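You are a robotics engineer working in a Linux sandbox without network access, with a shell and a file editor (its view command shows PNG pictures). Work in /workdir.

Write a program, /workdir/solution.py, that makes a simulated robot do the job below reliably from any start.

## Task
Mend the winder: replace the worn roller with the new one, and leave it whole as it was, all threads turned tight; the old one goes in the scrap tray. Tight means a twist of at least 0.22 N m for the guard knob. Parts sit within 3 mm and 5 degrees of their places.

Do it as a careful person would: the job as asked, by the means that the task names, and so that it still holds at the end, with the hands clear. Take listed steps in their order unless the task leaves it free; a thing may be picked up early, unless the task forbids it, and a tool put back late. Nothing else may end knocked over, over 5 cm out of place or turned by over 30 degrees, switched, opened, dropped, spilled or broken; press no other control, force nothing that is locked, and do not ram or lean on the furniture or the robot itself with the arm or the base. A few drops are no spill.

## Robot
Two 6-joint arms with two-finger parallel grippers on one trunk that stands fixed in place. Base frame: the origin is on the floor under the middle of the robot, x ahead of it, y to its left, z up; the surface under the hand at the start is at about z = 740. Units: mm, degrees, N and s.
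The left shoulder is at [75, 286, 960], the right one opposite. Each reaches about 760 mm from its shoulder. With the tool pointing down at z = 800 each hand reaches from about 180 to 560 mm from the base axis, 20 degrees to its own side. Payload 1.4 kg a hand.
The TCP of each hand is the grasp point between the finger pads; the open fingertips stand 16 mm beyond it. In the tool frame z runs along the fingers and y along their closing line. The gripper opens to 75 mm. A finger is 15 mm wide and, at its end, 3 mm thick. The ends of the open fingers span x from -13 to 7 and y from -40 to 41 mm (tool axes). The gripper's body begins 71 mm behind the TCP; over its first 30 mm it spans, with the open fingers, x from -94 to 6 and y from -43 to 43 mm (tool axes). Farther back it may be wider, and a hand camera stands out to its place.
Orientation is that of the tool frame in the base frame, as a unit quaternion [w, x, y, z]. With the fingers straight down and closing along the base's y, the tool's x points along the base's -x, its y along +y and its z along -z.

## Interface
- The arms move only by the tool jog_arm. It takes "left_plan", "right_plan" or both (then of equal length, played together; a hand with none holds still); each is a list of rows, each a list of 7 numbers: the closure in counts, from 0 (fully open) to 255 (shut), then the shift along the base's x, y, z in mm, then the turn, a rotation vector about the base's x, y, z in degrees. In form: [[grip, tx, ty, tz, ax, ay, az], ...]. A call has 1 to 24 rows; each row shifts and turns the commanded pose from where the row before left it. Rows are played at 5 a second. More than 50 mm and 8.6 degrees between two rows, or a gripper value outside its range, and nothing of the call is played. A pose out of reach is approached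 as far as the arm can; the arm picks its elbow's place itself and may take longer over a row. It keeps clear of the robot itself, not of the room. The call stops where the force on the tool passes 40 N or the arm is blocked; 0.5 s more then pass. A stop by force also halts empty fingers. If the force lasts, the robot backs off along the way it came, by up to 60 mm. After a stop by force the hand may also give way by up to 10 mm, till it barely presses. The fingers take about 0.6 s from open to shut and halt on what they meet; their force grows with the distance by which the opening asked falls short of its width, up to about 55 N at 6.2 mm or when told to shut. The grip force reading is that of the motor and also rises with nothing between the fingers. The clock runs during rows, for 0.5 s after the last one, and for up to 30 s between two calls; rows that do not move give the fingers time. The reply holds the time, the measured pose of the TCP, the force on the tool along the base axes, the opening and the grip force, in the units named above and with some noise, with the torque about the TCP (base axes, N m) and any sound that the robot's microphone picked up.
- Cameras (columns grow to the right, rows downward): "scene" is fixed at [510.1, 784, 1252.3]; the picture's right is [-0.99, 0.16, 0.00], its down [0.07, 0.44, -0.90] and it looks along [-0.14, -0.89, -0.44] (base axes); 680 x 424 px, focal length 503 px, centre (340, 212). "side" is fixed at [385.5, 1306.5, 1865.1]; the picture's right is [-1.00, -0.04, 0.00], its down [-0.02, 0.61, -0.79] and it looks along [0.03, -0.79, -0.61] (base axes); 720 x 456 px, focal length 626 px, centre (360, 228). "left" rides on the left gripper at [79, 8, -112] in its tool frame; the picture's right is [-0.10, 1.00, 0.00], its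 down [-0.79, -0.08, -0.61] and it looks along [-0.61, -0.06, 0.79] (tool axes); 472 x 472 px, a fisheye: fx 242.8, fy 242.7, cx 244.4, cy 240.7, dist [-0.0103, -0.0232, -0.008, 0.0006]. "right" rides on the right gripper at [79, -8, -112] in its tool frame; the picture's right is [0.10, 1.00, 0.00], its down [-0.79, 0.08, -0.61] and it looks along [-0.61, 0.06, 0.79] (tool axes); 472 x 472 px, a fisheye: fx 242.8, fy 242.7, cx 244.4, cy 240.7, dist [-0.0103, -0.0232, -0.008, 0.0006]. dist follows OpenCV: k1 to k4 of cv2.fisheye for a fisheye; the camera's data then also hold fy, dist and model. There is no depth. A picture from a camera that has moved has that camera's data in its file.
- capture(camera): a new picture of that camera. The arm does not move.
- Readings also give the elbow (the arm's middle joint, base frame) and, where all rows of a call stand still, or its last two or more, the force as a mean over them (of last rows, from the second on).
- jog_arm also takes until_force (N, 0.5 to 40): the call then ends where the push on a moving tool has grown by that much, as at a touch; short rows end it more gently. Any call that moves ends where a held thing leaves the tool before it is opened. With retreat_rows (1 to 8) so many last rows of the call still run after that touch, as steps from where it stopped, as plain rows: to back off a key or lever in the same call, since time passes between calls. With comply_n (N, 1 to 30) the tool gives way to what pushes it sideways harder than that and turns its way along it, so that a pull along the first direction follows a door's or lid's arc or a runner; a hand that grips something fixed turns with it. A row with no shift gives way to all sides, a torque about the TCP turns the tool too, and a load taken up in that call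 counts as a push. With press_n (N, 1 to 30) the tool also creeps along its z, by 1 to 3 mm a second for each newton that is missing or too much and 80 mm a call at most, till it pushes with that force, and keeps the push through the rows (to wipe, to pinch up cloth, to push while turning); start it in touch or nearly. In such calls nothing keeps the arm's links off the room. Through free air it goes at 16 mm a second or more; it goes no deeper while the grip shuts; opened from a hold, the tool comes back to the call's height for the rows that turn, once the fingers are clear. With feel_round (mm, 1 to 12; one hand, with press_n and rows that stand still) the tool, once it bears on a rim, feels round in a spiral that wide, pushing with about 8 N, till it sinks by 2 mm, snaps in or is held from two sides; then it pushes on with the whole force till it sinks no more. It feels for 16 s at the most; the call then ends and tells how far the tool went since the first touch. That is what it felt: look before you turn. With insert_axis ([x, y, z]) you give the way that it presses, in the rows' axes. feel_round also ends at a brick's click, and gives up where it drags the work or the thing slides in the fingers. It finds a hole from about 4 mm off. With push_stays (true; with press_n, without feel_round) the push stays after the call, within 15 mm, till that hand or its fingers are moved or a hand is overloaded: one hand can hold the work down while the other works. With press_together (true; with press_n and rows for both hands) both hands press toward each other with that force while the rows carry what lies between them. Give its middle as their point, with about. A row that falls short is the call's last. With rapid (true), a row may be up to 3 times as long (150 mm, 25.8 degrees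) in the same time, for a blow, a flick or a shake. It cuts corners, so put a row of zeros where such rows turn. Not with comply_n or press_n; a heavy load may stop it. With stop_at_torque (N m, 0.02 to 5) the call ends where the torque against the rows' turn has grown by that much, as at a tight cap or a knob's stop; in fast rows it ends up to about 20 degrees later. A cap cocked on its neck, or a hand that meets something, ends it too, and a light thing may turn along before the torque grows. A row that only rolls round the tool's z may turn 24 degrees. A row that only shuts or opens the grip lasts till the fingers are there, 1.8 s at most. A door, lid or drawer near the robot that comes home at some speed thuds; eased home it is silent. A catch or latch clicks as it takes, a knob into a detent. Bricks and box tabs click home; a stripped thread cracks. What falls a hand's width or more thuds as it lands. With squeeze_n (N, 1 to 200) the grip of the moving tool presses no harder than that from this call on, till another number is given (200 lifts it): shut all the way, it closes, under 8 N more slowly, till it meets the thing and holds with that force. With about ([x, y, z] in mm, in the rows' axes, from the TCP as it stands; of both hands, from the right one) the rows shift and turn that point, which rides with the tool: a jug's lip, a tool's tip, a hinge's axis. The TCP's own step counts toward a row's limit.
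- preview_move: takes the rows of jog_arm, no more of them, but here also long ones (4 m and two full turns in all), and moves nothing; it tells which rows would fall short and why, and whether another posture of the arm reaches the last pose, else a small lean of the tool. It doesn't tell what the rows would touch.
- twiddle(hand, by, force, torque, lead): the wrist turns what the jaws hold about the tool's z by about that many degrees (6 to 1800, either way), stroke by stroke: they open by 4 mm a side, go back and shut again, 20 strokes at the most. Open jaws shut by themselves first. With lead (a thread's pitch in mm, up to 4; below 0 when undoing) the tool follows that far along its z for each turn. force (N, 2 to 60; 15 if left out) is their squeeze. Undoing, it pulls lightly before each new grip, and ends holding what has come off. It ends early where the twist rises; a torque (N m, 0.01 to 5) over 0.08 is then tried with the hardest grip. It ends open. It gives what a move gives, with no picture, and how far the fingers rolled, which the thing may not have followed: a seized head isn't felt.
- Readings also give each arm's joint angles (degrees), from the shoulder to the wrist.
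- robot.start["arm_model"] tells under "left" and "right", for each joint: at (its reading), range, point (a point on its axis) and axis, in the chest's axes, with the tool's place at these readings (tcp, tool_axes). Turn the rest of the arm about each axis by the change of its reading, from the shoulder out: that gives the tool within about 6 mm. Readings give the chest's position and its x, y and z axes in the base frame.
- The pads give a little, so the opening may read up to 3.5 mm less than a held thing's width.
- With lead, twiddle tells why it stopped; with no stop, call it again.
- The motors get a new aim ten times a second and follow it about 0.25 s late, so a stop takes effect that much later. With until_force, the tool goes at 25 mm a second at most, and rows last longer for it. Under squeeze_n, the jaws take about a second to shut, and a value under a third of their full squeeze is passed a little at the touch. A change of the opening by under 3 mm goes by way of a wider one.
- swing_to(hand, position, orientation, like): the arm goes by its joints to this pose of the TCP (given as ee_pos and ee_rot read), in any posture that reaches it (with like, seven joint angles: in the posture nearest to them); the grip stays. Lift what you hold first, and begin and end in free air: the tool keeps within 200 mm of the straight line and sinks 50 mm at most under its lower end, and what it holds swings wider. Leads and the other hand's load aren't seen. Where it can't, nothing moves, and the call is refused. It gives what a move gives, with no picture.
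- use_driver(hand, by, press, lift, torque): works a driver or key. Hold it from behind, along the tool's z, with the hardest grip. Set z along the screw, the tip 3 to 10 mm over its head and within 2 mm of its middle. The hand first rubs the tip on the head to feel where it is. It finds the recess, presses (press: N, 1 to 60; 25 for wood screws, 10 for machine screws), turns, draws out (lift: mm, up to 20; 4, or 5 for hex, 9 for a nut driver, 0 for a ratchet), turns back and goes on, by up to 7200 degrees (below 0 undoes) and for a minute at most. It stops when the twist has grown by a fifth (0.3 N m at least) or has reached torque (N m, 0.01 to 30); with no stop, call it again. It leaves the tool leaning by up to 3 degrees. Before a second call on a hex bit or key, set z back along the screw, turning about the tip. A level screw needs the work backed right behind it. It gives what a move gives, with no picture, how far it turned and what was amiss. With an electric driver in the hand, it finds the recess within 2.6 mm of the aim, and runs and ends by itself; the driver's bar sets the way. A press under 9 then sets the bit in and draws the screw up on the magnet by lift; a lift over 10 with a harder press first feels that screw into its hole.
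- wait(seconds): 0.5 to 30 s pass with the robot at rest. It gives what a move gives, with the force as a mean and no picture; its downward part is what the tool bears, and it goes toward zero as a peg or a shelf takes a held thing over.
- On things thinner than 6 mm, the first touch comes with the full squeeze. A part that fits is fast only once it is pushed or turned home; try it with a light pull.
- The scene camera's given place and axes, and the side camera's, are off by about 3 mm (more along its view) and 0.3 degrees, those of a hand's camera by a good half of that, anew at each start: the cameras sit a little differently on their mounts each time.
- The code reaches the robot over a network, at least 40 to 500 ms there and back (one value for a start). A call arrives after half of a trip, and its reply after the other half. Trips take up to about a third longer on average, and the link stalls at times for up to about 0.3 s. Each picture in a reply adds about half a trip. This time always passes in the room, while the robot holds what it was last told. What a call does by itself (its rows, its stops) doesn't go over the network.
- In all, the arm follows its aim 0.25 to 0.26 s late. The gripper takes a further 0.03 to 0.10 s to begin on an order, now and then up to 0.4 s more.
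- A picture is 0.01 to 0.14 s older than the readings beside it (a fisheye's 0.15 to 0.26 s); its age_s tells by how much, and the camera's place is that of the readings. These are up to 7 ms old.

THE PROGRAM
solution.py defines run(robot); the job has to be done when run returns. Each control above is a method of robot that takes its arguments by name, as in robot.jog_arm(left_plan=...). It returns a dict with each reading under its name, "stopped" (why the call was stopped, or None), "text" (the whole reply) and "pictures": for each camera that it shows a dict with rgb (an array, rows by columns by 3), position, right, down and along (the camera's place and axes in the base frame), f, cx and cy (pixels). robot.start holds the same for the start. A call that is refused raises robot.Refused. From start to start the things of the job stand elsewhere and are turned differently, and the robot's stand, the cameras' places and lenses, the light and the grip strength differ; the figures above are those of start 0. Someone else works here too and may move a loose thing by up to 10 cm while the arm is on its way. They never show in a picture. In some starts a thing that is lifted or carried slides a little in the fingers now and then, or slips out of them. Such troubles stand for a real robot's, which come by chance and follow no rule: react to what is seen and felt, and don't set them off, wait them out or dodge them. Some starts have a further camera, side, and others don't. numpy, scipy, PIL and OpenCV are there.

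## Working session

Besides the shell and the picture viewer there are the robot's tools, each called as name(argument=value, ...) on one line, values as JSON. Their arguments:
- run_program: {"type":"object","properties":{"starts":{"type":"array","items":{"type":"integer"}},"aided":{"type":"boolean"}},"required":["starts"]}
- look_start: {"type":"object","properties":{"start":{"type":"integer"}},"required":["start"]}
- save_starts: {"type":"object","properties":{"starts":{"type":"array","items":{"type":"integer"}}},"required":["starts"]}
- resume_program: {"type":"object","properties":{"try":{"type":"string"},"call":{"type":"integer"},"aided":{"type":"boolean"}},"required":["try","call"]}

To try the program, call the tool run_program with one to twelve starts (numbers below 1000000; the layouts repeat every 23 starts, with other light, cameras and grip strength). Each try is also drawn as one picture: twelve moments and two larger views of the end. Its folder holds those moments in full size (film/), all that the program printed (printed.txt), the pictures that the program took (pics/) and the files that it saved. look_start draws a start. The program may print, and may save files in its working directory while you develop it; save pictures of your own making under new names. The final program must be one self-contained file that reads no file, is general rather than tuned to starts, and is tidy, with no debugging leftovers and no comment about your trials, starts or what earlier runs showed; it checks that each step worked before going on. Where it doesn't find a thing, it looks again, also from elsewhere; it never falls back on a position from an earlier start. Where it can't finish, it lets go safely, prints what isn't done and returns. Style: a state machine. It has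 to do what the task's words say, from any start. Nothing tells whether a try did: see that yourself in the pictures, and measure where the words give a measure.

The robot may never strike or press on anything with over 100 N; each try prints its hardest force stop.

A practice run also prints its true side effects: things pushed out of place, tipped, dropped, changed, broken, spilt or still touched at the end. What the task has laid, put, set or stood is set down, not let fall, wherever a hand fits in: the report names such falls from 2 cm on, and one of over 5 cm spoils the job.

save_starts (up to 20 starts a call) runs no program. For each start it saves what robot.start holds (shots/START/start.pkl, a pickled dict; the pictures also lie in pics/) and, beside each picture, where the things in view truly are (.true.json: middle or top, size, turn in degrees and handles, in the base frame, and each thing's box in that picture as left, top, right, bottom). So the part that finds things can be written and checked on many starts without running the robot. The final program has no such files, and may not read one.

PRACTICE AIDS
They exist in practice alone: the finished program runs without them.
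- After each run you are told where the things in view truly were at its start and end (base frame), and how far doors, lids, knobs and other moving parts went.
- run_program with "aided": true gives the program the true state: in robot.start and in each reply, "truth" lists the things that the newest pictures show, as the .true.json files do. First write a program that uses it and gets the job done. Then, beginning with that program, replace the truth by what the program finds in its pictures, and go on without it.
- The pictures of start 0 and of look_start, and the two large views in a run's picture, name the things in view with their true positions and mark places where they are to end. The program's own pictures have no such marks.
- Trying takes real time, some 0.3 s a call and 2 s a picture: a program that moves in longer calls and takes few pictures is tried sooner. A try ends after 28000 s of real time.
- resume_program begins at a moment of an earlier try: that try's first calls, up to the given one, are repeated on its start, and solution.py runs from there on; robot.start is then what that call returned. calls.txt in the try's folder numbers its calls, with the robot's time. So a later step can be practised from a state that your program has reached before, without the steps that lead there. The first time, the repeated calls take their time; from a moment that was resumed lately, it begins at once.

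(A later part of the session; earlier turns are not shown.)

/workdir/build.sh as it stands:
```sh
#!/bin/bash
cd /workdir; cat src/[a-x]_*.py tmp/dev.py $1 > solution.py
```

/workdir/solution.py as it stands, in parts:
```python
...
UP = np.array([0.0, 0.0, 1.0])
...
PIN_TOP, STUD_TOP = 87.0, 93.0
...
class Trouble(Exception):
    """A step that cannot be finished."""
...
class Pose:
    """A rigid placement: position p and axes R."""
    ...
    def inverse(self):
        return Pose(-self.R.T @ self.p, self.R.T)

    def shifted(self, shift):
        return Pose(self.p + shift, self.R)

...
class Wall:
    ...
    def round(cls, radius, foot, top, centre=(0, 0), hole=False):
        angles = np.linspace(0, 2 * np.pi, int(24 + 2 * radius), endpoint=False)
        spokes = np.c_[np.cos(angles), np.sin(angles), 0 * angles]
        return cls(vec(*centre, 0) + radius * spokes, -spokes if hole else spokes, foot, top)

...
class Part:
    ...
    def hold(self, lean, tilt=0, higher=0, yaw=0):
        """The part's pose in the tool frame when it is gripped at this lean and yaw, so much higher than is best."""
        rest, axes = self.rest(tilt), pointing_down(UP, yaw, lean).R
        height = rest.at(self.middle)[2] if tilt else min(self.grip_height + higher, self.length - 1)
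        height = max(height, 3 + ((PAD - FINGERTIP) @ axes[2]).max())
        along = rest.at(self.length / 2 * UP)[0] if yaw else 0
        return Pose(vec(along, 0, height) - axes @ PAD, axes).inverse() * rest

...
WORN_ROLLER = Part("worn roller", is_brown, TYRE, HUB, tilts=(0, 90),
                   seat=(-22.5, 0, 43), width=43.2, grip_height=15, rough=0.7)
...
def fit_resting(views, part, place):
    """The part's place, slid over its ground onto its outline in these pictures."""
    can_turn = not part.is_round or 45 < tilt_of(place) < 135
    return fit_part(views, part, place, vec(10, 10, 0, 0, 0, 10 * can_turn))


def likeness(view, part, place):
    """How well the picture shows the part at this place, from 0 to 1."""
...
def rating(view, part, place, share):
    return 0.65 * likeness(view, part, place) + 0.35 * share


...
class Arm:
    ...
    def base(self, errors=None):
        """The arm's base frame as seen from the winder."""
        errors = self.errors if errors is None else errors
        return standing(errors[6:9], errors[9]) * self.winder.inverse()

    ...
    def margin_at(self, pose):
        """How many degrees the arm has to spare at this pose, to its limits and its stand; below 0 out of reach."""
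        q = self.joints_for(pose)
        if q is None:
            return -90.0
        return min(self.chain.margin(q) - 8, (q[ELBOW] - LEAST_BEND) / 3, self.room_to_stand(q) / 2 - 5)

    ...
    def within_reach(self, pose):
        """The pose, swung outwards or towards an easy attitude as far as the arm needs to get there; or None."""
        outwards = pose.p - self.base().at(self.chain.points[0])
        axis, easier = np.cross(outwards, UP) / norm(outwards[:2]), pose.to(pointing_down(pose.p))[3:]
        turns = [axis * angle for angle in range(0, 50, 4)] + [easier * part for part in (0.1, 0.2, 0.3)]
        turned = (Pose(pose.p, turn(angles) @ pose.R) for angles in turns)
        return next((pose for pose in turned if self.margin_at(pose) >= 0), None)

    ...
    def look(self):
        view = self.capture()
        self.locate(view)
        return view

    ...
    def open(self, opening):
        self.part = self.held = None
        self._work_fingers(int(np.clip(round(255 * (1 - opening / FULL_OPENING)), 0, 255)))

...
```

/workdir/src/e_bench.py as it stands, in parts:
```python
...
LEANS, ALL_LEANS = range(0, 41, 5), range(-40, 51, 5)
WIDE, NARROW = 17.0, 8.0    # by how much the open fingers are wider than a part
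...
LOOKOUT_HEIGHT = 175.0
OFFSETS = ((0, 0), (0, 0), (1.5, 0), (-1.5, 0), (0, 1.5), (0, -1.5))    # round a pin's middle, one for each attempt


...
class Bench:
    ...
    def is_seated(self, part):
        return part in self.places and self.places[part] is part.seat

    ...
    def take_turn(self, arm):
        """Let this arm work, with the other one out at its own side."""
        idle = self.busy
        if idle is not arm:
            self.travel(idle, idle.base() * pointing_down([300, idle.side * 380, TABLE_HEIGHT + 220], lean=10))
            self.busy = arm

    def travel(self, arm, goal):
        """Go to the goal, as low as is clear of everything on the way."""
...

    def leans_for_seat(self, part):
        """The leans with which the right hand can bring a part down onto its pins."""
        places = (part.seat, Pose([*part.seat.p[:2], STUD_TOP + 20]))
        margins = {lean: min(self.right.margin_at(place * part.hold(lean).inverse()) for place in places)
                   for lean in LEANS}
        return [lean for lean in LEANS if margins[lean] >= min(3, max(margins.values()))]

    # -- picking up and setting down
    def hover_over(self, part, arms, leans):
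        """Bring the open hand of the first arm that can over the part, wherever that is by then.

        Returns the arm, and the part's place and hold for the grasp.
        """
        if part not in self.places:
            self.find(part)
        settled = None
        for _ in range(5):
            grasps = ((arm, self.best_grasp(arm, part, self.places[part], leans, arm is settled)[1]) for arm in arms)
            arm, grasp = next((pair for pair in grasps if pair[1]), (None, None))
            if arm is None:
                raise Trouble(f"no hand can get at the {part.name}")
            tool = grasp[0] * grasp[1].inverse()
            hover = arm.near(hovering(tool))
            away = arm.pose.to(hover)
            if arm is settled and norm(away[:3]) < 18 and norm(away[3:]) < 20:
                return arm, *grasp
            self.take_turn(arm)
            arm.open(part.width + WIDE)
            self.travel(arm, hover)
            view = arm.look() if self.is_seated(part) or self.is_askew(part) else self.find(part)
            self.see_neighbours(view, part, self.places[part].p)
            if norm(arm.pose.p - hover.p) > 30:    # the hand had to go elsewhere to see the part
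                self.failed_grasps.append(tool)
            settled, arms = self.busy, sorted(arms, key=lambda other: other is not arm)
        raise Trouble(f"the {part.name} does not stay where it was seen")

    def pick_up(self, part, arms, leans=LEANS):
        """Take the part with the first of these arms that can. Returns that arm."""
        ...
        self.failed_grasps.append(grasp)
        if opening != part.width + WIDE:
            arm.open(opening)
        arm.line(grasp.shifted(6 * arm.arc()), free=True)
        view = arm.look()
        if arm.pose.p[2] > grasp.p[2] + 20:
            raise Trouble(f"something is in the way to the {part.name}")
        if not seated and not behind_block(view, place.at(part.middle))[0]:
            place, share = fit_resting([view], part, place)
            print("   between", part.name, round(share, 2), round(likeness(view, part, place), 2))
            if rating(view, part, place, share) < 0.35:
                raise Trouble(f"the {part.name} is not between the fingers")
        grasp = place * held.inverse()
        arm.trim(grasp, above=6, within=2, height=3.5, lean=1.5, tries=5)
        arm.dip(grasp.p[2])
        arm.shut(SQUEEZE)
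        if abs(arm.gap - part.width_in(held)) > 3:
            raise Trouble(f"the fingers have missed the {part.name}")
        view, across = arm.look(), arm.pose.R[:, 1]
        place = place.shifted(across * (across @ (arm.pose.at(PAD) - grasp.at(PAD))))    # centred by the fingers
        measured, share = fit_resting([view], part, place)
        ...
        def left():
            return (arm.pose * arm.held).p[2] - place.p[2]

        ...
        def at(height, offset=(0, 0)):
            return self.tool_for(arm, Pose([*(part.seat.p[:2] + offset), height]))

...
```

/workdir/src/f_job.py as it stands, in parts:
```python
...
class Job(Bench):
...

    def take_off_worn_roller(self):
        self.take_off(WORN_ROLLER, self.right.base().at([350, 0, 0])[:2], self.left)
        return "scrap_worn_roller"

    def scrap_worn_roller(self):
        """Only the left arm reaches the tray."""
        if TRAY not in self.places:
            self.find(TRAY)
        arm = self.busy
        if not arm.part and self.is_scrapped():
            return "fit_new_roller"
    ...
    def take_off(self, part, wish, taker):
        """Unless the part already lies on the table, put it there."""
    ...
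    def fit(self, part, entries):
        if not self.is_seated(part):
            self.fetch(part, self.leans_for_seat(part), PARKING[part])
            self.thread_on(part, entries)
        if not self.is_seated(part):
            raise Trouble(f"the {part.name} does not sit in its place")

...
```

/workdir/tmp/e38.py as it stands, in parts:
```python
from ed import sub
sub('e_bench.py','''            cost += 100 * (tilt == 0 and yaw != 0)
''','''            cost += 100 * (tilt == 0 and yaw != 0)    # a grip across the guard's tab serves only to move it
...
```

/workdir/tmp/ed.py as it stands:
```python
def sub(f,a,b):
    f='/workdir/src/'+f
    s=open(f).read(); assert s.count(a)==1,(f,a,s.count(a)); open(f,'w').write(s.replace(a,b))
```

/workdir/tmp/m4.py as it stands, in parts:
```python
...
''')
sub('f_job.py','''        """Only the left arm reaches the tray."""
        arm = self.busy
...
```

```bash
cd /workdir && cp -r src old/src_046 && cd tmp && python - <<'P'
from ed import sub
sub('e_bench.py','''OFFSETS = ((0, 0), (0, 0), (1.5, 0), (-1.5, 0), (0, 1.5), (0, -1.5))    # round a pin's middle, one for each attempt
''','''OFFSETS = ((0, 0), (0, 0), (2, 0), (-2, 0), (1, 1.7), (-1, -1.7), (1, -1.7), (-1, 1.7))    # from a pin, one an attempt
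''')
sub('e_bench.py','''    def leans_for_seat(self, part):
        """The leans with which the right hand can bring a part down onto its pins."""
        places = (part.seat, Pose([*part.seat.p[:2], STUD_TOP + 20]))
        margins = {lean: min(self.right.margin_at(place * part.hold(lean).inverse()) for place in places)
                   for lean in LEANS}
        return [lean for lean in LEANS if margins[lean] >= min(3, max(margins.values()))]
''','''    def margins_at_seat(self, arm, part):
        """For each lean, how many degrees the arm has to spare with the part on its pins and over them."""
        places = (part.seat, Pose([*part.seat.p[:2], STUD_TOP + 20]))
        return {lean: min(arm.margin_at(place * part.hold(lean).inverse()) for place in places) for lean in LEANS}

    def leans_for_seat(self, part):
        """The leans with which the right hand can bring a part down onto its pins."""
        margins = self.margins_at_seat(self.right, part)
        return [lean for lean in LEANS if margins[lean] >= min(3, max(margins.values()))]
''')
sub('e_bench.py','''                return arm, *grasp
            self.take_turn(arm)
            arm.open(part.width + WIDE)
            self.travel(arm, hover)
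''','''                return arm, *grasp
            if arm is not self.busy:    # it has come a long way, so it first sees from higher up where it is
                self.take_turn(arm)
                self.travel(arm, arm.within_reach(hover.shifted(70 * UP)) or hover)
                arm.look()
            arm.open(part.width + WIDE)
            self.travel(arm, hover)
''')
sub('e_bench.py','''            place, share = fit_resting([view], part, place)
            print("   between", part.name, round(share, 2), round(likeness(view, part, place), 2))
            if rating(view, part, place, share) < 0.35:
                raise Trouble(f"the {part.name} is not between the fingers")
''','''            fit = fit_resting([view], part, place)
            print("   between", part.name, round(fit[1], 2), round(likeness(view, part, fit[0]), 2))
            score = rating(view, part, *fit)
            if score < 0.2:
                raise Trouble(f"the {part.name} is not between the fingers")
            place = fit[0] if score > 0.35 else place
''')
sub('f_job.py','''    def take_off_worn_roller(self):
        self.take_off(WORN_ROLLER, self.right.base().at([350, 0, 0])[:2], self.left)
        return "scrap_worn_roller"
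''','''    def take_off_worn_roller(self):
        """The left hand takes it if it can; else the right one passes it over by way of the table."""
        margins = self.margins_at_seat(self.left, WORN_ROLLER)
        leans = [lean for lean in LEANS if lean <= 25 and margins[lean] >= 3]
        if leans and self.is_seated(WORN_ROLLER) and not self.failed_grasps:
            self.pick_up(WORN_ROLLER, (self.left,), leans)
        if not self.left.part:
            self.take_off(WORN_ROLLER, self.right.base().at([350, 0, 0])[:2], self.left)
        return "scrap_worn_roller"
''')
P
cd .. && cat tmp/dev.py | head -120 && ./build.sh tmp/empty.py && python -c "import ast;ast.parse(open('solution.py').read())"
```

```text
# ======== DEV
import pickle, sys, types, traceback
np.set_printoptions(precision=2,suppress=True,linewidth=160)
LOG=[]; MOVES=[]; CALLS=[]; PLAYS=[]
PARTS={p.name:p for p in (KNOB,GUARD,COLLAR,WORN_ROLLER,NEW_ROLLER,TRAY)}
class Proxy:
    def __init__(s,robot,n=0): s.r=robot; s.n=n; s.start=robot.start; s.Refused=robot.Refused; s.t=robot.start.get('t',0); s.truth=None; s.state=''
    def __getattr__(s,name):
        f=getattr(s.r,name)
        def call(**k):
            r=f(**k); s.n+=1; s.t=r.get('t',s.t)
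            if name=='capture': s.truth=r.get('truth')
            else: CALLS.append((s.n,s.state,name,k,{a:b for a,b in r.items() if a!='pictures'}))
            if r.get('stopped'): print('   STOP',s.n,r['stopped'])
            extra=[l[:300] for l in r['text'].split('\n') if l.strip() and not l.startswith(('left_','right_','chest','t:'))]
            extra=[l for l in extra if not l.startswith(QUIET)]
            if extra and name!='capture': print('   TEXT',s.n,extra)
            return r
        return call
_capture,_locate,_learn=Arm.capture,Arm.locate,Arm._learn
def locate(arm,v):
    p0=arm.pose; n=_locate(arm,v); t=arm.pose; R=arm.robot
    LOG.append(dict(tag=f'{R.state} {sys._getframe(2).f_code.co_name}',n=n,call=R.n,t=R.t,hand=arm.hand,rgb=v.rgb.astype(np.uint8),gain=v.gain,p=v.pose.p,R=v.pose.R,focal=v.focal,centre=v.centre,dist=v.dist,q=arm.q,gap=arm.gap,tp=t.p,tR=t.R,d=p0.to(t),truth=R.truth,part=arm.part and arm.part.name,held=arm.held and (arm.held.p,arm.held.R)))
    print(f'  pic {len(LOG)-1} call {R.n} {arm.hand[0]} n {n} d {norm(p0.to(t)[:3]):.1f} at',t.p.round(1),round(yaw_of(t)))
    return n
def learn(arm,wanted,ways):
    MOVES.append((arm.hand,sys._getframe(1).f_code.co_name,wanted,arm.q,ways,arm.lag.copy(),arm.sag.copy())); _learn(arm,wanted,ways)
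_play=Arm.play
def play(arm,path,**o):
    q0=arm.q; r=_play(arm,path,**o)
    PLAYS.append(dict(call=arm.robot.n,hand=arm.hand,who=[sys._getframe(i).f_code.co_name for i in (1,2,3)],q0=q0,path=np.array(path),sag=arm.sag.copy(),lag=arm.lag_at(path[-1]),q=arm.q,part=arm.part and arm.part.name,f=arm.reply[arm.hand+'_ft_force'],pose=arm.pose.p,want=arm.pose_at(path[-1]).p))
    return r
Arm.locate,Arm._learn,Arm.play=locate,learn,play
QUIET=('right joints allow','left joints allow','stops so far','stopped in')
class Pk(pickle.Pickler):
    def persistent_id(s,o):
        if isinstance(o,Part): return ('part',o.name)
        if isinstance(o,Proxy): return ('robot',)
        if isinstance(o,type) and o.__name__ in ('Pose','Arm','Chain','Job','Strokes'): return ('cls',o.__name__)
        for p in PARTS.values():
            if p.seat is not None and o is p.seat: return ('seat',p.name)
    def reducer_override(s,o):
        if type(o).__name__ in ('Pose','Arm','Chain','Job','Strokes'): return object.__new__,(type(o),),o.__dict__
        return NotImplemented
def load(f,robot):
    class U(pickle.Unpickler):
        def persistent_load(s,k): return robot if k[0]=='robot' else globals()[k[1]] if k[0]=='cls' else PARTS[k[1]] if k[0]=='part' else PARTS[k[1]].seat
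    return U(open(f,'rb')).load()
def hook(name):
    f=getattr(Job,name)
    def g(job):
        R=job.right.robot; R.state=name
        print(f'STATE {name} call {R.n} t {R.t}')
        try: Pk(open(f'state_{R.n}.pkl','wb')).dump((name,job))
        except Exception as e: print('no pickle')
        if name==STOP: raise SystemExit
        return f(job)
    setattr(Job,name,g)
for _n in list(Job.__dict__):
    if _n in STATES: hook(_n)
RESUME=STOP=MAIN=None
_run=run
def run(robot):
    R=Proxy(robot,RESUME[1] if RESUME else 0)
    try:
        if RESUME:
            name,job=load(f'/workdir/runs/{RESUME[0]}/state_{RESUME[1]}.pkl',R)
            Job.survey=lambda job: name
            Job.__new__=lambda cls,*a: job
            Job.__init__=lambda *a: None
        if MAIN: MAIN(R)
        else: _run(R)
    except BaseException:
        print("TRACE"," | ".join(l.strip() for l in traceback.format_exc().split("\n") if "File" in l or "Error" in l or "Trouble" in l)[-700:])
    print('END call',R.n,'t',R.t)
    pickle.dump(LOG,open('log.pkl','wb')); pickle.dump(MOVES,open('moves.pkl','wb')); pickle.dump(CALLS,open('calls.pkl','wb')); pickle.dump(PLAYS,open('plays.pkl','wb'))
    print('-'*3000)
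```

run_program(starts=[31,103,107,108,109,110,111,112,113,114,115,116], aided=false)

```text
start 31: the program ran to its end; ended at 893 s after 399 calls; force stops 0; side effects: none; picture: runs/047_start31/film.png
truly, at the start (base frame, mm): roller middle [266.0, 12.0, 752.0], turned -24.0 degrees; idler wheel middle [408.0, -50.0, 795.0], turned -90.0 degrees; spacer collar middle [363.0, -50.0, 814.0], turned -90.0 degrees; roller guard middle [385.0, -72.0, 833.0], turned -90.0 degrees; guard knob middle [385.0, -105.0, 838.0], turned -90.0 degrees; worn roller middle [363.0, -50.0, 795.0], turned -90.0 degrees; scrap tray top [385.0, 240.0, 744.0], turned 0.0 degrees; scrap tray middle [385.0, 240.0, 754.0], turned 0.0 degrees
truly, at the end (base frame, mm): roller middle [362.0, -50.0, 795.0], turned -120.0 degrees; idler wheel middle [408.0, -50.0, 795.0], turned -90.0 degrees; spacer collar middle [362.0, -50.0, 814.0], turned -90.0 degrees; spacer collar middle [408.0, -50.0, 814.0], turned -90.0 degrees; roller guard middle [385.0, -71.0, 833.0], turned -90.0 degrees; guard knob middle [385.0, -105.0, 838.0], turned -40.0 degrees; worn roller middle [385.0, 240.0, 756.0], turned -90.0 degrees; scrap tray top [385.0, 240.0, 744.0], turned 0.0 degrees; scrap tray middle [385.0, 240.0, 754.0], turned 0.0 degrees
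------------------------------------------------------------------------------------------------------------------------------------------------------------------------------------------------------------------------------------------------------------------------------------------------------------------------------------------------------------------------------------------------------------------------------------------------------------------------------------------------------------------------------------------------------------------------------------------------------------------------------------------------------------------------------------------------------------------------------------------------------------------------------------------------------------------------------------------------------------------------------------------------------------------------------------------------------------------------------------------------------------------------------------------------------------------------------------------------------------------------------------------------------------------------------------------------------------------------------------------------------------------------------------------------------------------------------------------------------------------------------------------------------------------------------------------------------------------------------------------------------------------------------------------------------------------------------------------------------------------------------------------------------------------------------------------------------------------------------------------------------------------------------------------------------------------------------------------------------------------------------------------------------------------------------------------------------------------------------------------------------------------------------------------------------------------------------------------------------------------------------------------------------------------------------------------------------------------------------------------------------------------------------------------------------------------------------------------------------------------------------------------------------------------------------------------------------------------------------------------------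---------------------------------------------------------------------------------------------------

start 103: the program ran to its end; ended at 808 s after 371 calls; force stops 0; side effects: none; picture: runs/047_start103/film.png
truly, at the start (base frame, mm): roller middle [572.0, -385.0, 752.0], turned -8.0 degrees; idler wheel middle [508.0, -50.0, 795.0], turned -90.0 degrees; spacer collar middle [463.0, -50.0, 814.0], turned -90.0 degrees; spacer collar middle [508.0, -50.0, 814.0], turned -90.0 degrees; roller guard middle [485.0, -72.0, 833.0], turned -90.0 degrees; guard knob middle [485.0, -105.0, 838.0], turned -90.0 degrees; worn roller middle [463.0, -50.0, 795.0], turned -90.0 degrees; scrap tray top [485.0, 240.0, 744.0], turned 0.0 degrees; scrap tray middle [485.0, 240.0, 754.0], turned 0.0 degrees
truly, at the end (base frame, mm): roller middle [462.0, -50.0, 795.0], turned 71.0 degrees; idler wheel middle [508.0, -50.0, 795.0], turned -90.0 degrees; spacer collar middle [463.0, -49.0, 814.0], turned -90.0 degrees; spacer collar middle [508.0, -50.0, 814.0], turned -90.0 degrees; roller guard middle [486.0, -71.0, 833.0], turned -90.0 degrees; guard knob middle [485.0, -105.0, 838.0], turned 117.0 degrees; worn roller middle [485.0, 240.0, 756.0], turned -90.0 degrees; scrap tray top [485.0, 240.0, 744.0], turned 0.0 degrees; scrap tray middle [485.0, 240.0, 754.0], turned 0.0 degrees; leaflet middle [767.0, -16.0, 873.0], turned -109.0 degrees
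------------------------------------------------------------------------------------------------------------------------------------------------------------------------------------------------------------------------------------------------------------------------------------------------------------------------------------------------------------------------------------------------------------------------------------------------------------------------------------------------------------------------------------------------------------------------------------------------------------------------------------------------------------------------------------------------------------------------------------------------------------------------------------------------------------------------------------------------------------------------------------------------------------------------------------------------------------------------------------------------------------------------------------------------------------------------------------------------------------------------------------------------------------------------------------------------------------------------------------------------------------------------------------------------------------------------------------------------------------------------------------------------------------------------------------------------------------------------------------------------------------------------------------------------------------------------------------------------------------------------------------------------------------------------------------------------------------------------------------------------------------------------------------------------------------------------------------------------------------------------------------------------------------------------------------------------------------------------------------------------------------------------------------------------------------------------------------------------------------------------------------------------------------------------------------------------------------------------------------------------------------------------------------------------------------------------------------------------------------------------------------------------------------------------------------------------------------------------------------------------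---------------------------------------------------------------------------------------------------

start 107: the program ran to its end; ended at 781 s after 365 calls; force stops 0; side effects: none; picture: runs/047_start107/film.png
truly, at the start (base frame, mm): roller middle [404.0, -462.0, 752.0], turned 161.0 degrees; idler wheel middle [508.0, -100.0, 795.0], turned -90.0 degrees; spacer collar middle [463.0, -100.0, 814.0], turned -90.0 degrees; spacer collar middle [508.0, -100.0, 814.0], turned -90.0 degrees; roller guard middle [485.0, -122.0, 833.0], turned -90.0 degrees; guard knob middle [485.0, -155.0, 838.0], turned -90.0 degrees; worn roller middle [463.0, -100.0, 795.0], turned -90.0 degrees; scrap tray top [485.0, 190.0, 744.0], turned 0.0 degrees; scrap tray middle [485.0, 190.0, 754.0], turned 0.0 degrees
truly, at the end (base frame, mm): roller middle [463.0, -100.0, 795.0], turned 164.0 degrees; idler wheel middle [508.0, -100.0, 795.0], turned -90.0 degrees; spacer collar middle [508.0, -100.0, 814.0], turned -90.0 degrees; roller guard middle [485.0, -121.0, 833.0], turned -90.0 degrees; guard knob middle [485.0, -155.0, 838.0], turned -46.0 degrees; worn roller middle [485.0, 191.0, 756.0], turned -14.0 degrees; scrap tray top [485.0, 190.0, 744.0], turned 0.0 degrees; scrap tray middle [485.0, 190.0, 754.0], turned 0.0 degrees; leaflet middle [792.0, 3.0, 873.0], turned -96.0 degrees
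------------------------------------------------------------------------------------------------------------------------------------------------------------------------------------------------------------------------------------------------------------------------------------------------------------------------------------------------------------------------------------------------------------------------------------------------------------------------------------------------------------------------------------------------------------------------------------------------------------------------------------------------------------------------------------------------------------------------------------------------------------------------------------------------------------------------------------------------------------------------------------------------------------------------------------------------------------------------------------------------------------------------------------------------------------------------------------------------------------------------------------------------------------------------------------------------------------------------------------------------------------------------------------------------------------------------------------------------------------------------------------------------------------------------------------------------------------------------------------------------------------------------------------------------------------------------------------------------------------------------------------------------------------------------------------------------------------------------------------------------------------------------------------------------------------------------------------------------------------------------------------------------------------------------------------------------------------------------------------------------------------------------------------------------------------------------------------------------------------------------------------------------------------------------------------------------------------------------------------------------------------------------------------------------------------------------------------------------------------------------------------------------------------------------------------------------------------------------------------------------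---------------------------------------------------------------------------------------------------

start 108: the program ran to its end; ended at 834 s after 348 calls; force stops 0; side effects: none; picture: runs/047_start108/film.png
truly, at the start (base frame, mm): roller middle [334.0, -202.0, 752.0], turned -23.0 degrees; idler wheel middle [458.0, -50.0, 795.0], turned -90.0 degrees; roller guard middle [435.0, -72.0, 833.0], turned -90.0 degrees; guard knob middle [435.0, -105.0, 838.0], turned -90.0 degrees; worn roller middle [413.0, -50.0, 795.0], turned -90.0 degrees; scrap tray top [435.0, 240.0, 744.0], turned 0.0 degrees; scrap tray middle [435.0, 240.0, 754.0], turned 0.0 degrees; leaflet middle [733.0, -91.0, 873.0], turned -98.0 degrees
truly, at the end (base frame, mm): roller middle [412.0, -50.0, 795.0], turned -23.0 degrees; idler wheel middle [458.0, -50.0, 795.0], turned -90.0 degrees; spacer collar middle [458.0, -50.0, 814.0], turned -90.0 degrees; roller guard middle [435.0, -71.0, 833.0], turned -90.0 degrees; guard knob middle [435.0, -105.0, 838.0], turned 116.0 degrees; worn roller middle [435.0, 241.0, 756.0], turned -89.0 degrees; scrap tray top [435.0, 240.0, 744.0], turned 0.0 degrees; scrap tray middle [435.0, 240.0, 754.0], turned 0.0 degrees; leaflet middle [733.0, -91.0, 873.0], turned -98.0 degrees
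------------------------------------------------------------------------------------------------------------------------------------------------------------------------------------------------------------------------------------------------------------------------------------------------------------------------------------------------------------------------------------------------------------------------------------------------------------------------------------------------------------------------------------------------------------------------------------------------------------------------------------------------------------------------------------------------------------------------------------------------------------------------------------------------------------------------------------------------------------------------------------------------------------------------------------------------------------------------------------------------------------------------------------------------------------------------------------------------------------------------------------------------------------------------------------------------------------------------------------------------------------------------------------------------------------------------------------------------------------------------------------------------------------------------------------------------------------------------------------------------------------------------------------------------------------------------------------------------------------------------------------------------------------------------------------------------------------------------------------------------------------------------------------------------------------------------------------------------------------------------------------------------------------------------------------------------------------------------------------------------------------------------------------------------------------------------------------------------------------------------------------------------------------------------------------------------------------------------------------------------------------------------------------------------------------------------------------------------------------------------------------------------------------------------------------------------------------------------------------------------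---------------------------------------------------------------------------------------------------

start 109: the program ran to its end; ended at 860 s after 390 calls; force stops 0; side effects: none; picture: runs/047_start109/film.png
truly, at the start (base frame, mm): roller middle [343.0, -294.0, 752.0], turned -172.0 degrees; idler wheel middle [508.0, -150.0, 795.0], turned -90.0 degrees; spacer collar middle [463.0, -150.0, 814.0], turned -90.0 degrees; spacer collar middle [508.0, -150.0, 814.0], turned -90.0 degrees; roller guard middle [485.0, -172.0, 833.0], turned -90.0 degrees; guard knob middle [485.0, -205.0, 838.0], turned -90.0 degrees; worn roller middle [463.0, -150.0, 795.0], turned -90.0 degrees; scrap tray top [485.0, 140.0, 744.0], turned 0.0 degrees; scrap tray middle [485.0, 140.0, 754.0], turned 0.0 degrees
truly, at the end (base frame, mm): roller middle [462.0, -150.0, 795.0], turned -172.0 degrees; idler wheel middle [507.0, -150.0, 795.0], turned -90.0 degrees; spacer collar middle [462.0, -150.0, 814.0], turned -13.0 degrees; spacer collar middle [508.0, -150.0, 814.0], turned -90.0 degrees; roller guard middle [486.0, -171.0, 833.0], turned -90.0 degrees; guard knob middle [485.0, -205.0, 838.0], turned -54.0 degrees; worn roller middle [484.0, 141.0, 756.0], turned -19.0 degrees; scrap tray top [485.0, 140.0, 744.0], turned 0.0 degrees; scrap tray middle [485.0, 140.0, 754.0], turned 0.0 degrees
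------------------------------------------------------------------------------------------------------------------------------------------------------------------------------------------------------------------------------------------------------------------------------------------------------------------------------------------------------------------------------------------------------------------------------------------------------------------------------------------------------------------------------------------------------------------------------------------------------------------------------------------------------------------------------------------------------------------------------------------------------------------------------------------------------------------------------------------------------------------------------------------------------------------------------------------------------------------------------------------------------------------------------------------------------------------------------------------------------------------------------------------------------------------------------------------------------------------------------------------------------------------------------------------------------------------------------------------------------------------------------------------------------------------------------------------------------------------------------------------------------------------------------------------------------------------------------------------------------------------------------------------------------------------------------------------------------------------------------------------------------------------------------------------------------------------------------------------------------------------------------------------------------------------------------------------------------------------------------------------------------------------------------------------------------------------------------------------------------------------------------------------------------------------------------------------------------------------------------------------------------------------------------------------------------------------------------------------------------------------------------------------------------------------------------------------------------------------------------------------------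---------------------------------------------------------------------------------------------------

start 110: the program ran to its end; ended at 791 s after 391 calls; force stops 0; side effects: none; picture: runs/047_start110/film.png
truly, at the start (base frame, mm): roller middle [397.0, -433.0, 752.0], turned 142.0 degrees; idler wheel middle [508.0, -150.0, 795.0], turned -90.0 degrees; spacer collar middle [463.0, -150.0, 814.0], turned -90.0 degrees; spacer collar middle [508.0, -150.0, 814.0], turned -90.0 degrees; roller guard middle [485.0, -172.0, 833.0], turned -90.0 degrees; guard knob middle [485.0, -205.0, 838.0], turned -90.0 degrees; worn roller middle [463.0, -150.0, 795.0], turned -90.0 degrees; scrap tray top [485.0, 140.0, 744.0], turned 0.0 degrees; scrap tray middle [485.0, 140.0, 754.0], turned 0.0 degrees
truly, at the end (base frame, mm): roller middle [462.0, -150.0, 795.0], turned 142.0 degrees; idler wheel middle [508.0, -150.0, 795.0], turned -90.0 degrees; spacer collar middle [463.0, -149.0, 814.0], turned -94.0 degrees; spacer collar middle [508.0, -150.0, 814.0], turned -90.0 degrees; roller guard middle [486.0, -172.0, 833.0], turned -90.0 degrees; guard knob middle [485.0, -205.0, 838.0], turned -55.0 degrees; worn roller middle [480.0, 143.0, 756.0], turned -15.0 degrees; scrap tray top [485.0, 140.0, 744.0], turned 0.0 degrees; scrap tray middle [485.0, 140.0, 754.0], turned 0.0 degrees
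------------------------------------------------------------------------------------------------------------------------------------------------------------------------------------------------------------------------------------------------------------------------------------------------------------------------------------------------------------------------------------------------------------------------------------------------------------------------------------------------------------------------------------------------------------------------------------------------------------------------------------------------------------------------------------------------------------------------------------------------------------------------------------------------------------------------------------------------------------------------------------------------------------------------------------------------------------------------------------------------------------------------------------------------------------------------------------------------------------------------------------------------------------------------------------------------------------------------------------------------------------------------------------------------------------------------------------------------------------------------------------------------------------------------------------------------------------------------------------------------------------------------------------------------------------------------------------------------------------------------------------------------------------------------------------------------------------------------------------------------------------------------------------------------------------------------------------------------------------------------------------------------------------------------------------------------------------------------------------------------------------------------------------------------------------------------------------------------------------------------------------------------------------------------------------------------------------------------------------------------------------------------------------------------------------------------------------------------------------------------------------------------------------------------------------------------------------------------------------------------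---------------------------------------------------------------------------------------------------

start 111: the program ran to its end; ended at 757 s after 368 calls; force stops 0; side effects: none; picture: runs/047_start111/film.png
truly, at the start (base frame, mm): roller middle [409.0, -378.0, 752.0], turned 76.0 degrees; idler wheel middle [508.0, -100.0, 795.0], turned -90.0 degrees; spacer collar middle [463.0, -100.0, 814.0], turned -90.0 degrees; spacer collar middle [508.0, -100.0, 814.0], turned -90.0 degrees; roller guard middle [485.0, -122.0, 833.0], turned -90.0 degrees; guard knob middle [485.0, -155.0, 838.0], turned -90.0 degrees; worn roller middle [463.0, -100.0, 795.0], turned -90.0 degrees; scrap tray top [485.0, 190.0, 744.0], turned 0.0 degrees; scrap tray middle [485.0, 190.0, 754.0], turned 0.0 degrees
truly, at the end (base frame, mm): roller middle [462.0, -100.0, 795.0], turned 76.0 degrees; idler wheel middle [508.0, -100.0, 795.0], turned -90.0 degrees; spacer collar middle [463.0, -100.0, 814.0], turned -29.0 degrees; spacer collar middle [508.0, -100.0, 814.0], turned -90.0 degrees; roller guard middle [486.0, -121.0, 833.0], turned -90.0 degrees; guard knob middle [485.0, -155.0, 838.0], turned -46.0 degrees; worn roller middle [486.0, 192.0, 756.0], turned 82.0 degrees; scrap tray top [485.0, 190.0, 744.0], turned 0.0 degrees; scrap tray middle [485.0, 190.0, 754.0], turned 0.0 degrees; leaflet middle [805.0, -60.0, 873.0], turned -88.0 degrees
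------------------------------------------------------------------------------------------------------------------------------------------------------------------------------------------------------------------------------------------------------------------------------------------------------------------------------------------------------------------------------------------------------------------------------------------------------------------------------------------------------------------------------------------------------------------------------------------------------------------------------------------------------------------------------------------------------------------------------------------------------------------------------------------------------------------------------------------------------------------------------------------------------------------------------------------------------------------------------------------------------------------------------------------------------------------------------------------------------------------------------------------------------------------------------------------------------------------------------------------------------------------------------------------------------------------------------------------------------------------------------------------------------------------------------------------------------------------------------------------------------------------------------------------------------------------------------------------------------------------------------------------------------------------------------------------------------------------------------------------------------------------------------------------------------------------------------------------------------------------------------------------------------------------------------------------------------------------------------------------------------------------------------------------------------------------------------------------------------------------------------------------------------------------------------------------------------------------------------------------------------------------------------------------------------------------------------------------------------------------------------------------------------------------------------------------------------------------------------------------------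---------------------------------------------------------------------------------------------------

start 112: the program ran to its end; ended at 885 s after 369 calls; force stops 0; side effects: none; picture: runs/047_start112/film.png
truly, at the start (base frame, mm): roller middle [439.0, -385.0, 752.0], turned -103.0 degrees; idler wheel middle [458.0, -50.0, 795.0], turned -90.0 degrees; roller guard middle [435.0, -72.0, 833.0], turned -90.0 degrees; guard knob middle [435.0, -105.0, 838.0], turned -90.0 degrees; worn roller middle [413.0, -50.0, 795.0], turned -90.0 degrees; scrap tray top [435.0, 240.0, 744.0], turned 0.0 degrees; scrap tray middle [435.0, 240.0, 754.0], turned 0.0 degrees; leaflet middle [642.0, -147.0, 873.0], turned -101.0 degrees
truly, at the end (base frame, mm): roller middle [413.0, -50.0, 795.0], turned -102.0 degrees; idler wheel middle [458.0, -50.0, 795.0], turned -90.0 degrees; spacer collar middle [458.0, -50.0, 814.0], turned -90.0 degrees; roller guard middle [435.0, -71.0, 833.0], turned -90.0 degrees; guard knob middle [435.0, -105.0, 838.0], turned -50.0 degrees; worn roller middle [433.0, 241.0, 756.0], turned -87.0 degrees; scrap tray top [435.0, 240.0, 744.0], turned 0.0 degrees; scrap tray middle [435.0, 240.0, 754.0], turned 0.0 degrees; leaflet middle [642.0, -147.0, 873.0], turned -101.0 degrees
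------------------------------------------------------------------------------------------------------------------------------------------------------------------------------------------------------------------------------------------------------------------------------------------------------------------------------------------------------------------------------------------------------------------------------------------------------------------------------------------------------------------------------------------------------------------------------------------------------------------------------------------------------------------------------------------------------------------------------------------------------------------------------------------------------------------------------------------------------------------------------------------------------------------------------------------------------------------------------------------------------------------------------------------------------------------------------------------------------------------------------------------------------------------------------------------------------------------------------------------------------------------------------------------------------------------------------------------------------------------------------------------------------------------------------------------------------------------------------------------------------------------------------------------------------------------------------------------------------------------------------------------------------------------------------------------------------------------------------------------------------------------------------------------------------------------------------------------------------------------------------------------------------------------------------------------------------------------------------------------------------------------------------------------------------------------------------------------------------------------------------------------------------------------------------------------------------------------------------------------------------------------------------------------------------------------------------------------------------------------------------------------------------------------------------------------------------------------------------------------------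---------------------------------------------------------------------------------------------------

start 113: the program ran to its end; ended at 830 s after 358 calls; force stops 0; side effects: none; picture: runs/047_start113/film.png
truly, at the start (base frame, mm): roller middle [249.0, -155.0, 752.0], turned 25.0 degrees; idler wheel middle [408.0, -150.0, 795.0], turned -90.0 degrees; spacer collar middle [363.0, -150.0, 814.0], turned -90.0 degrees; spacer collar middle [408.0, -150.0, 814.0], turned -90.0 degrees; roller guard middle [385.0, -172.0, 833.0], turned -90.0 degrees; guard knob middle [385.0, -205.0, 838.0], turned -90.0 degrees; worn roller middle [363.0, -150.0, 795.0], turned -90.0 degrees; scrap tray top [385.0, 140.0, 744.0], turned 0.0 degrees; scrap tray middle [385.0, 140.0, 754.0], turned 0.0 degrees
truly, at the end (base frame, mm): roller middle [362.0, -150.0, 795.0], turned -45.0 degrees; idler wheel middle [408.0, -150.0, 795.0], turned -90.0 degrees; spacer collar middle [363.0, -150.0, 814.0], turned -85.0 degrees; spacer collar middle [408.0, -150.0, 814.0], turned -90.0 degrees; roller guard middle [384.0, -171.0, 833.0], turned -91.0 degrees; guard knob middle [385.0, -205.0, 838.0], turned -45.0 degrees; worn roller middle [381.0, 140.0, 756.0], turned 64.0 degrees; scrap tray top [385.0, 140.0, 744.0], turned 0.0 degrees; scrap tray middle [385.0, 140.0, 754.0], turned 0.0 degrees
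------------------------------------------------------------------------------------------------------------------------------------------------------------------------------------------------------------------------------------------------------------------------------------------------------------------------------------------------------------------------------------------------------------------------------------------------------------------------------------------------------------------------------------------------------------------------------------------------------------------------------------------------------------------------------------------------------------------------------------------------------------------------------------------------------------------------------------------------------------------------------------------------------------------------------------------------------------------------------------------------------------------------------------------------------------------------------------------------------------------------------------------------------------------------------------------------------------------------------------------------------------------------------------------------------------------------------------------------------------------------------------------------------------------------------------------------------------------------------------------------------------------------------------------------------------------------------------------------------------------------------------------------------------------------------------------------------------------------------------------------------------------------------------------------------------------------------------------------------------------------------------------------------------------------------------------------------------------------------------------------------------------------------------------------------------------------------------------------------------------------------------------------------------------------------------------------------------------------------------------------------------------------------------------------------------------------------------------------------------------------------------------------------------------------------------------------------------------------------------------------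---------------------------------------------------------------------------------------------------

start 114: the program ran to its end; ended at 743 s after 351 calls; force stops 0; side effects: none; picture: runs/047_start114/film.png
truly, at the start (base frame, mm): roller middle [297.0, -307.0, 752.0], turned 78.0 degrees; idler wheel middle [458.0, -150.0, 795.0], turned -90.0 degrees; spacer collar middle [413.0, -150.0, 814.0], turned -90.0 degrees; roller guard middle [435.0, -172.0, 833.0], turned -90.0 degrees; guard knob middle [435.0, -205.0, 838.0], turned -90.0 degrees; worn roller middle [413.0, -150.0, 795.0], turned -90.0 degrees; scrap tray top [435.0, 140.0, 744.0], turned 0.0 degrees; scrap tray middle [435.0, 140.0, 754.0], turned 0.0 degrees; leaflet middle [659.0, -179.0, 873.0], turned -92.0 degrees
truly, at the end (base frame, mm): roller middle [413.0, -150.0, 795.0], turned 68.0 degrees; idler wheel middle [457.0, -150.0, 795.0], turned -90.0 degrees; spacer collar middle [413.0, -150.0, 814.0], turned -16.0 degrees; spacer collar middle [457.0, -150.0, 814.0], turned -90.0 degrees; roller guard middle [436.0, -171.0, 833.0], turned -90.0 degrees; guard knob middle [435.0, -205.0, 838.0], turned -52.0 degrees; worn roller middle [433.0, 140.0, 756.0], turned 64.0 degrees; scrap tray top [435.0, 140.0, 744.0], turned 0.0 degrees; leaflet middle [659.0, -179.0, 873.0], turned -92.0 degrees; scrap tray middle [435.0, 140.0, 754.0], turned 0.0 degrees
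------------------------------------------------------------------------------------------------------------------------------------------------------------------------------------------------------------------------------------------------------------------------------------------------------------------------------------------------------------------------------------------------------------------------------------------------------------------------------------------------------------------------------------------------------------------------------------------------------------------------------------------------------------------------------------------------------------------------------------------------------------------------------------------------------------------------------------------------------------------------------------------------------------------------------------------------------------------------------------------------------------------------------------------------------------------------------------------------------------------------------------------------------------------------------------------------------------------------------------------------------------------------------------------------------------------------------------------------------------------------------------------------------------------------------------------------------------------------------------------------------------------------------------------------------------------------------------------------------------------------------------------------------------------------------------------------------------------------------------------------------------------------------------------------------------------------------------------------------------------------------------------------------------------------------------------------------------------------------------------------------------------------------------------------------------------------------------------------------------------------------------------------------------------------------------------------------------------------------------------------------------------------------------------------------------------------------------------------------------------------------------------------------------------------------------------------------------------------------------------------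---------------------------------------------------------------------------------------------------

start 115: the program ran to its end; ended at 743 s after 333 calls; force stops 0; side effects: none; picture: runs/047_start115/film.png
truly, at the start (base frame, mm): roller middle [389.0, -334.0, 752.0], turned -133.0 degrees; idler wheel middle [458.0, -50.0, 795.0], turned -90.0 degrees; roller guard middle [435.0, -72.0, 833.0], turned -90.0 degrees; guard knob middle [435.0, -105.0, 838.0], turned -90.0 degrees; worn roller middle [413.0, -50.0, 795.0], turned -90.0 degrees; scrap tray top [435.0, 240.0, 744.0], turned 0.0 degrees; scrap tray middle [435.0, 240.0, 754.0], turned 0.0 degrees
truly, at the end (base frame, mm): roller middle [412.0, -50.0, 795.0], turned -133.0 degrees; idler wheel middle [457.0, -50.0, 795.0], turned -90.0 degrees; spacer collar middle [458.0, -50.0, 814.0], turned -90.0 degrees; roller guard middle [436.0, -71.0, 833.0], turned -90.0 degrees; guard knob middle [435.0, -105.0, 838.0], turned -48.0 degrees; worn roller middle [437.0, 240.0, 756.0], turned -89.0 degrees; scrap tray top [435.0, 240.0, 744.0], turned 0.0 degrees; scrap tray middle [435.0, 240.0, 754.0], turned 0.0 degrees; leaflet middle [726.0, 10.0, 873.0], turned -110.0 degrees
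------------------------------------------------------------------------------------------------------------------------------------------------------------------------------------------------------------------------------------------------------------------------------------------------------------------------------------------------------------------------------------------------------------------------------------------------------------------------------------------------------------------------------------------------------------------------------------------------------------------------------------------------------------------------------------------------------------------------------------------------------------------------------------------------------------------------------------------------------------------------------------------------------------------------------------------------------------------------------------------------------------------------------------------------------------------------------------------------------------------------------------------------------------------------------------------------------------------------------------------------------------------------------------------------------------------------------------------------------------------------------------------------------------------------------------------------------------------------------------------------------------------------------------------------------------------------------------------------------------------------------------------------------------------------------------------------------------------------------------------------------------------------------------------------------------------------------------------------------------------------------------------------------------------------------------------------------------------------------------------------------------------------------------------------------------------------------------------------------------------------------------------------------------------------------------------------------------------------------------------------------------------------------------------------------------------------------------------------------------------------------------------------------------------------------------------------------------------------------------------------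---------------------------------------------------------------------------------------------------

start 116: the program ran to its end; ended at 762 s after 373 calls; force stops 0; side effects: none; picture: runs/047_start116/film.png
truly, at the start (base frame, mm): roller middle [412.0, -441.0, 752.0], turned -65.0 degrees; idler wheel middle [508.0, -100.0, 795.0], turned -90.0 degrees; roller guard middle [485.0, -122.0, 833.0], turned -90.0 degrees; guard knob middle [485.0, -155.0, 838.0], turned -90.0 degrees; worn roller middle [463.0, -100.0, 795.0], turned -90.0 degrees; scrap tray top [485.0, 190.0, 744.0], turned 0.0 degrees; scrap tray middle [485.0, 190.0, 754.0], turned 0.0 degrees; leaflet middle [689.0, -158.0, 873.0], turned -84.0 degrees
truly, at the end (base frame, mm): roller middle [462.0, -100.0, 795.0], turned -62.0 degrees; idler wheel middle [508.0, -100.0, 795.0], turned -90.0 degrees; spacer collar middle [462.0, -100.0, 814.0], turned -31.0 degrees; spacer collar middle [508.0, -100.0, 814.0], turned -90.0 degrees; roller guard middle [485.0, -121.0, 833.0], turned -90.0 degrees; guard knob middle [485.0, -155.0, 838.0], turned -48.0 degrees; worn roller middle [483.0, 189.0, 756.0], turned -11.0 degrees; scrap tray top [485.0, 190.0, 744.0], turned 0.0 degrees; leaflet middle [689.0, -158.0, 873.0], turned -84.0 degrees; scrap tray middle [485.0, 190.0, 754.0], turned 0.0 degrees
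------------------------------------------------------------------------------------------------------------------------------------------------------------------------------------------------------------------------------------------------------------------------------------------------------------------------------------------------------------------------------------------------------------------------------------------------------------------------------------------------------------------------------------------------------------------------------------------------------------------------------------------------------------------------------------------------------------------------------------------------------------------------------------------------------------------------------------------------------------------------------------------------------------------------------------------------------------------------------------------------------------------------------------------------------------------------------------------------------------------------------------------------------------------------------------------------------------------------------------------------------------------------------------------------------------------------------------------------------------------------------------------------------------------------------------------------------------------------------------------------------------------------------------------------------------------------------------------------------------------------------------------------------------------------------------------------------------------------------------------------------------------------------------------------------------------------------------------------------------------------------------------------------------------------------------------------------------------------------------------------------------------------------------------------------------------------------------------------------------------------------------------------------------------------------------------------------------------------------------------------------------------------------------------------------------------------------------------------------------------------------------------------------------------------------------------------------------------------------------------------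---------------------------------------------------------------------------------------------------
```

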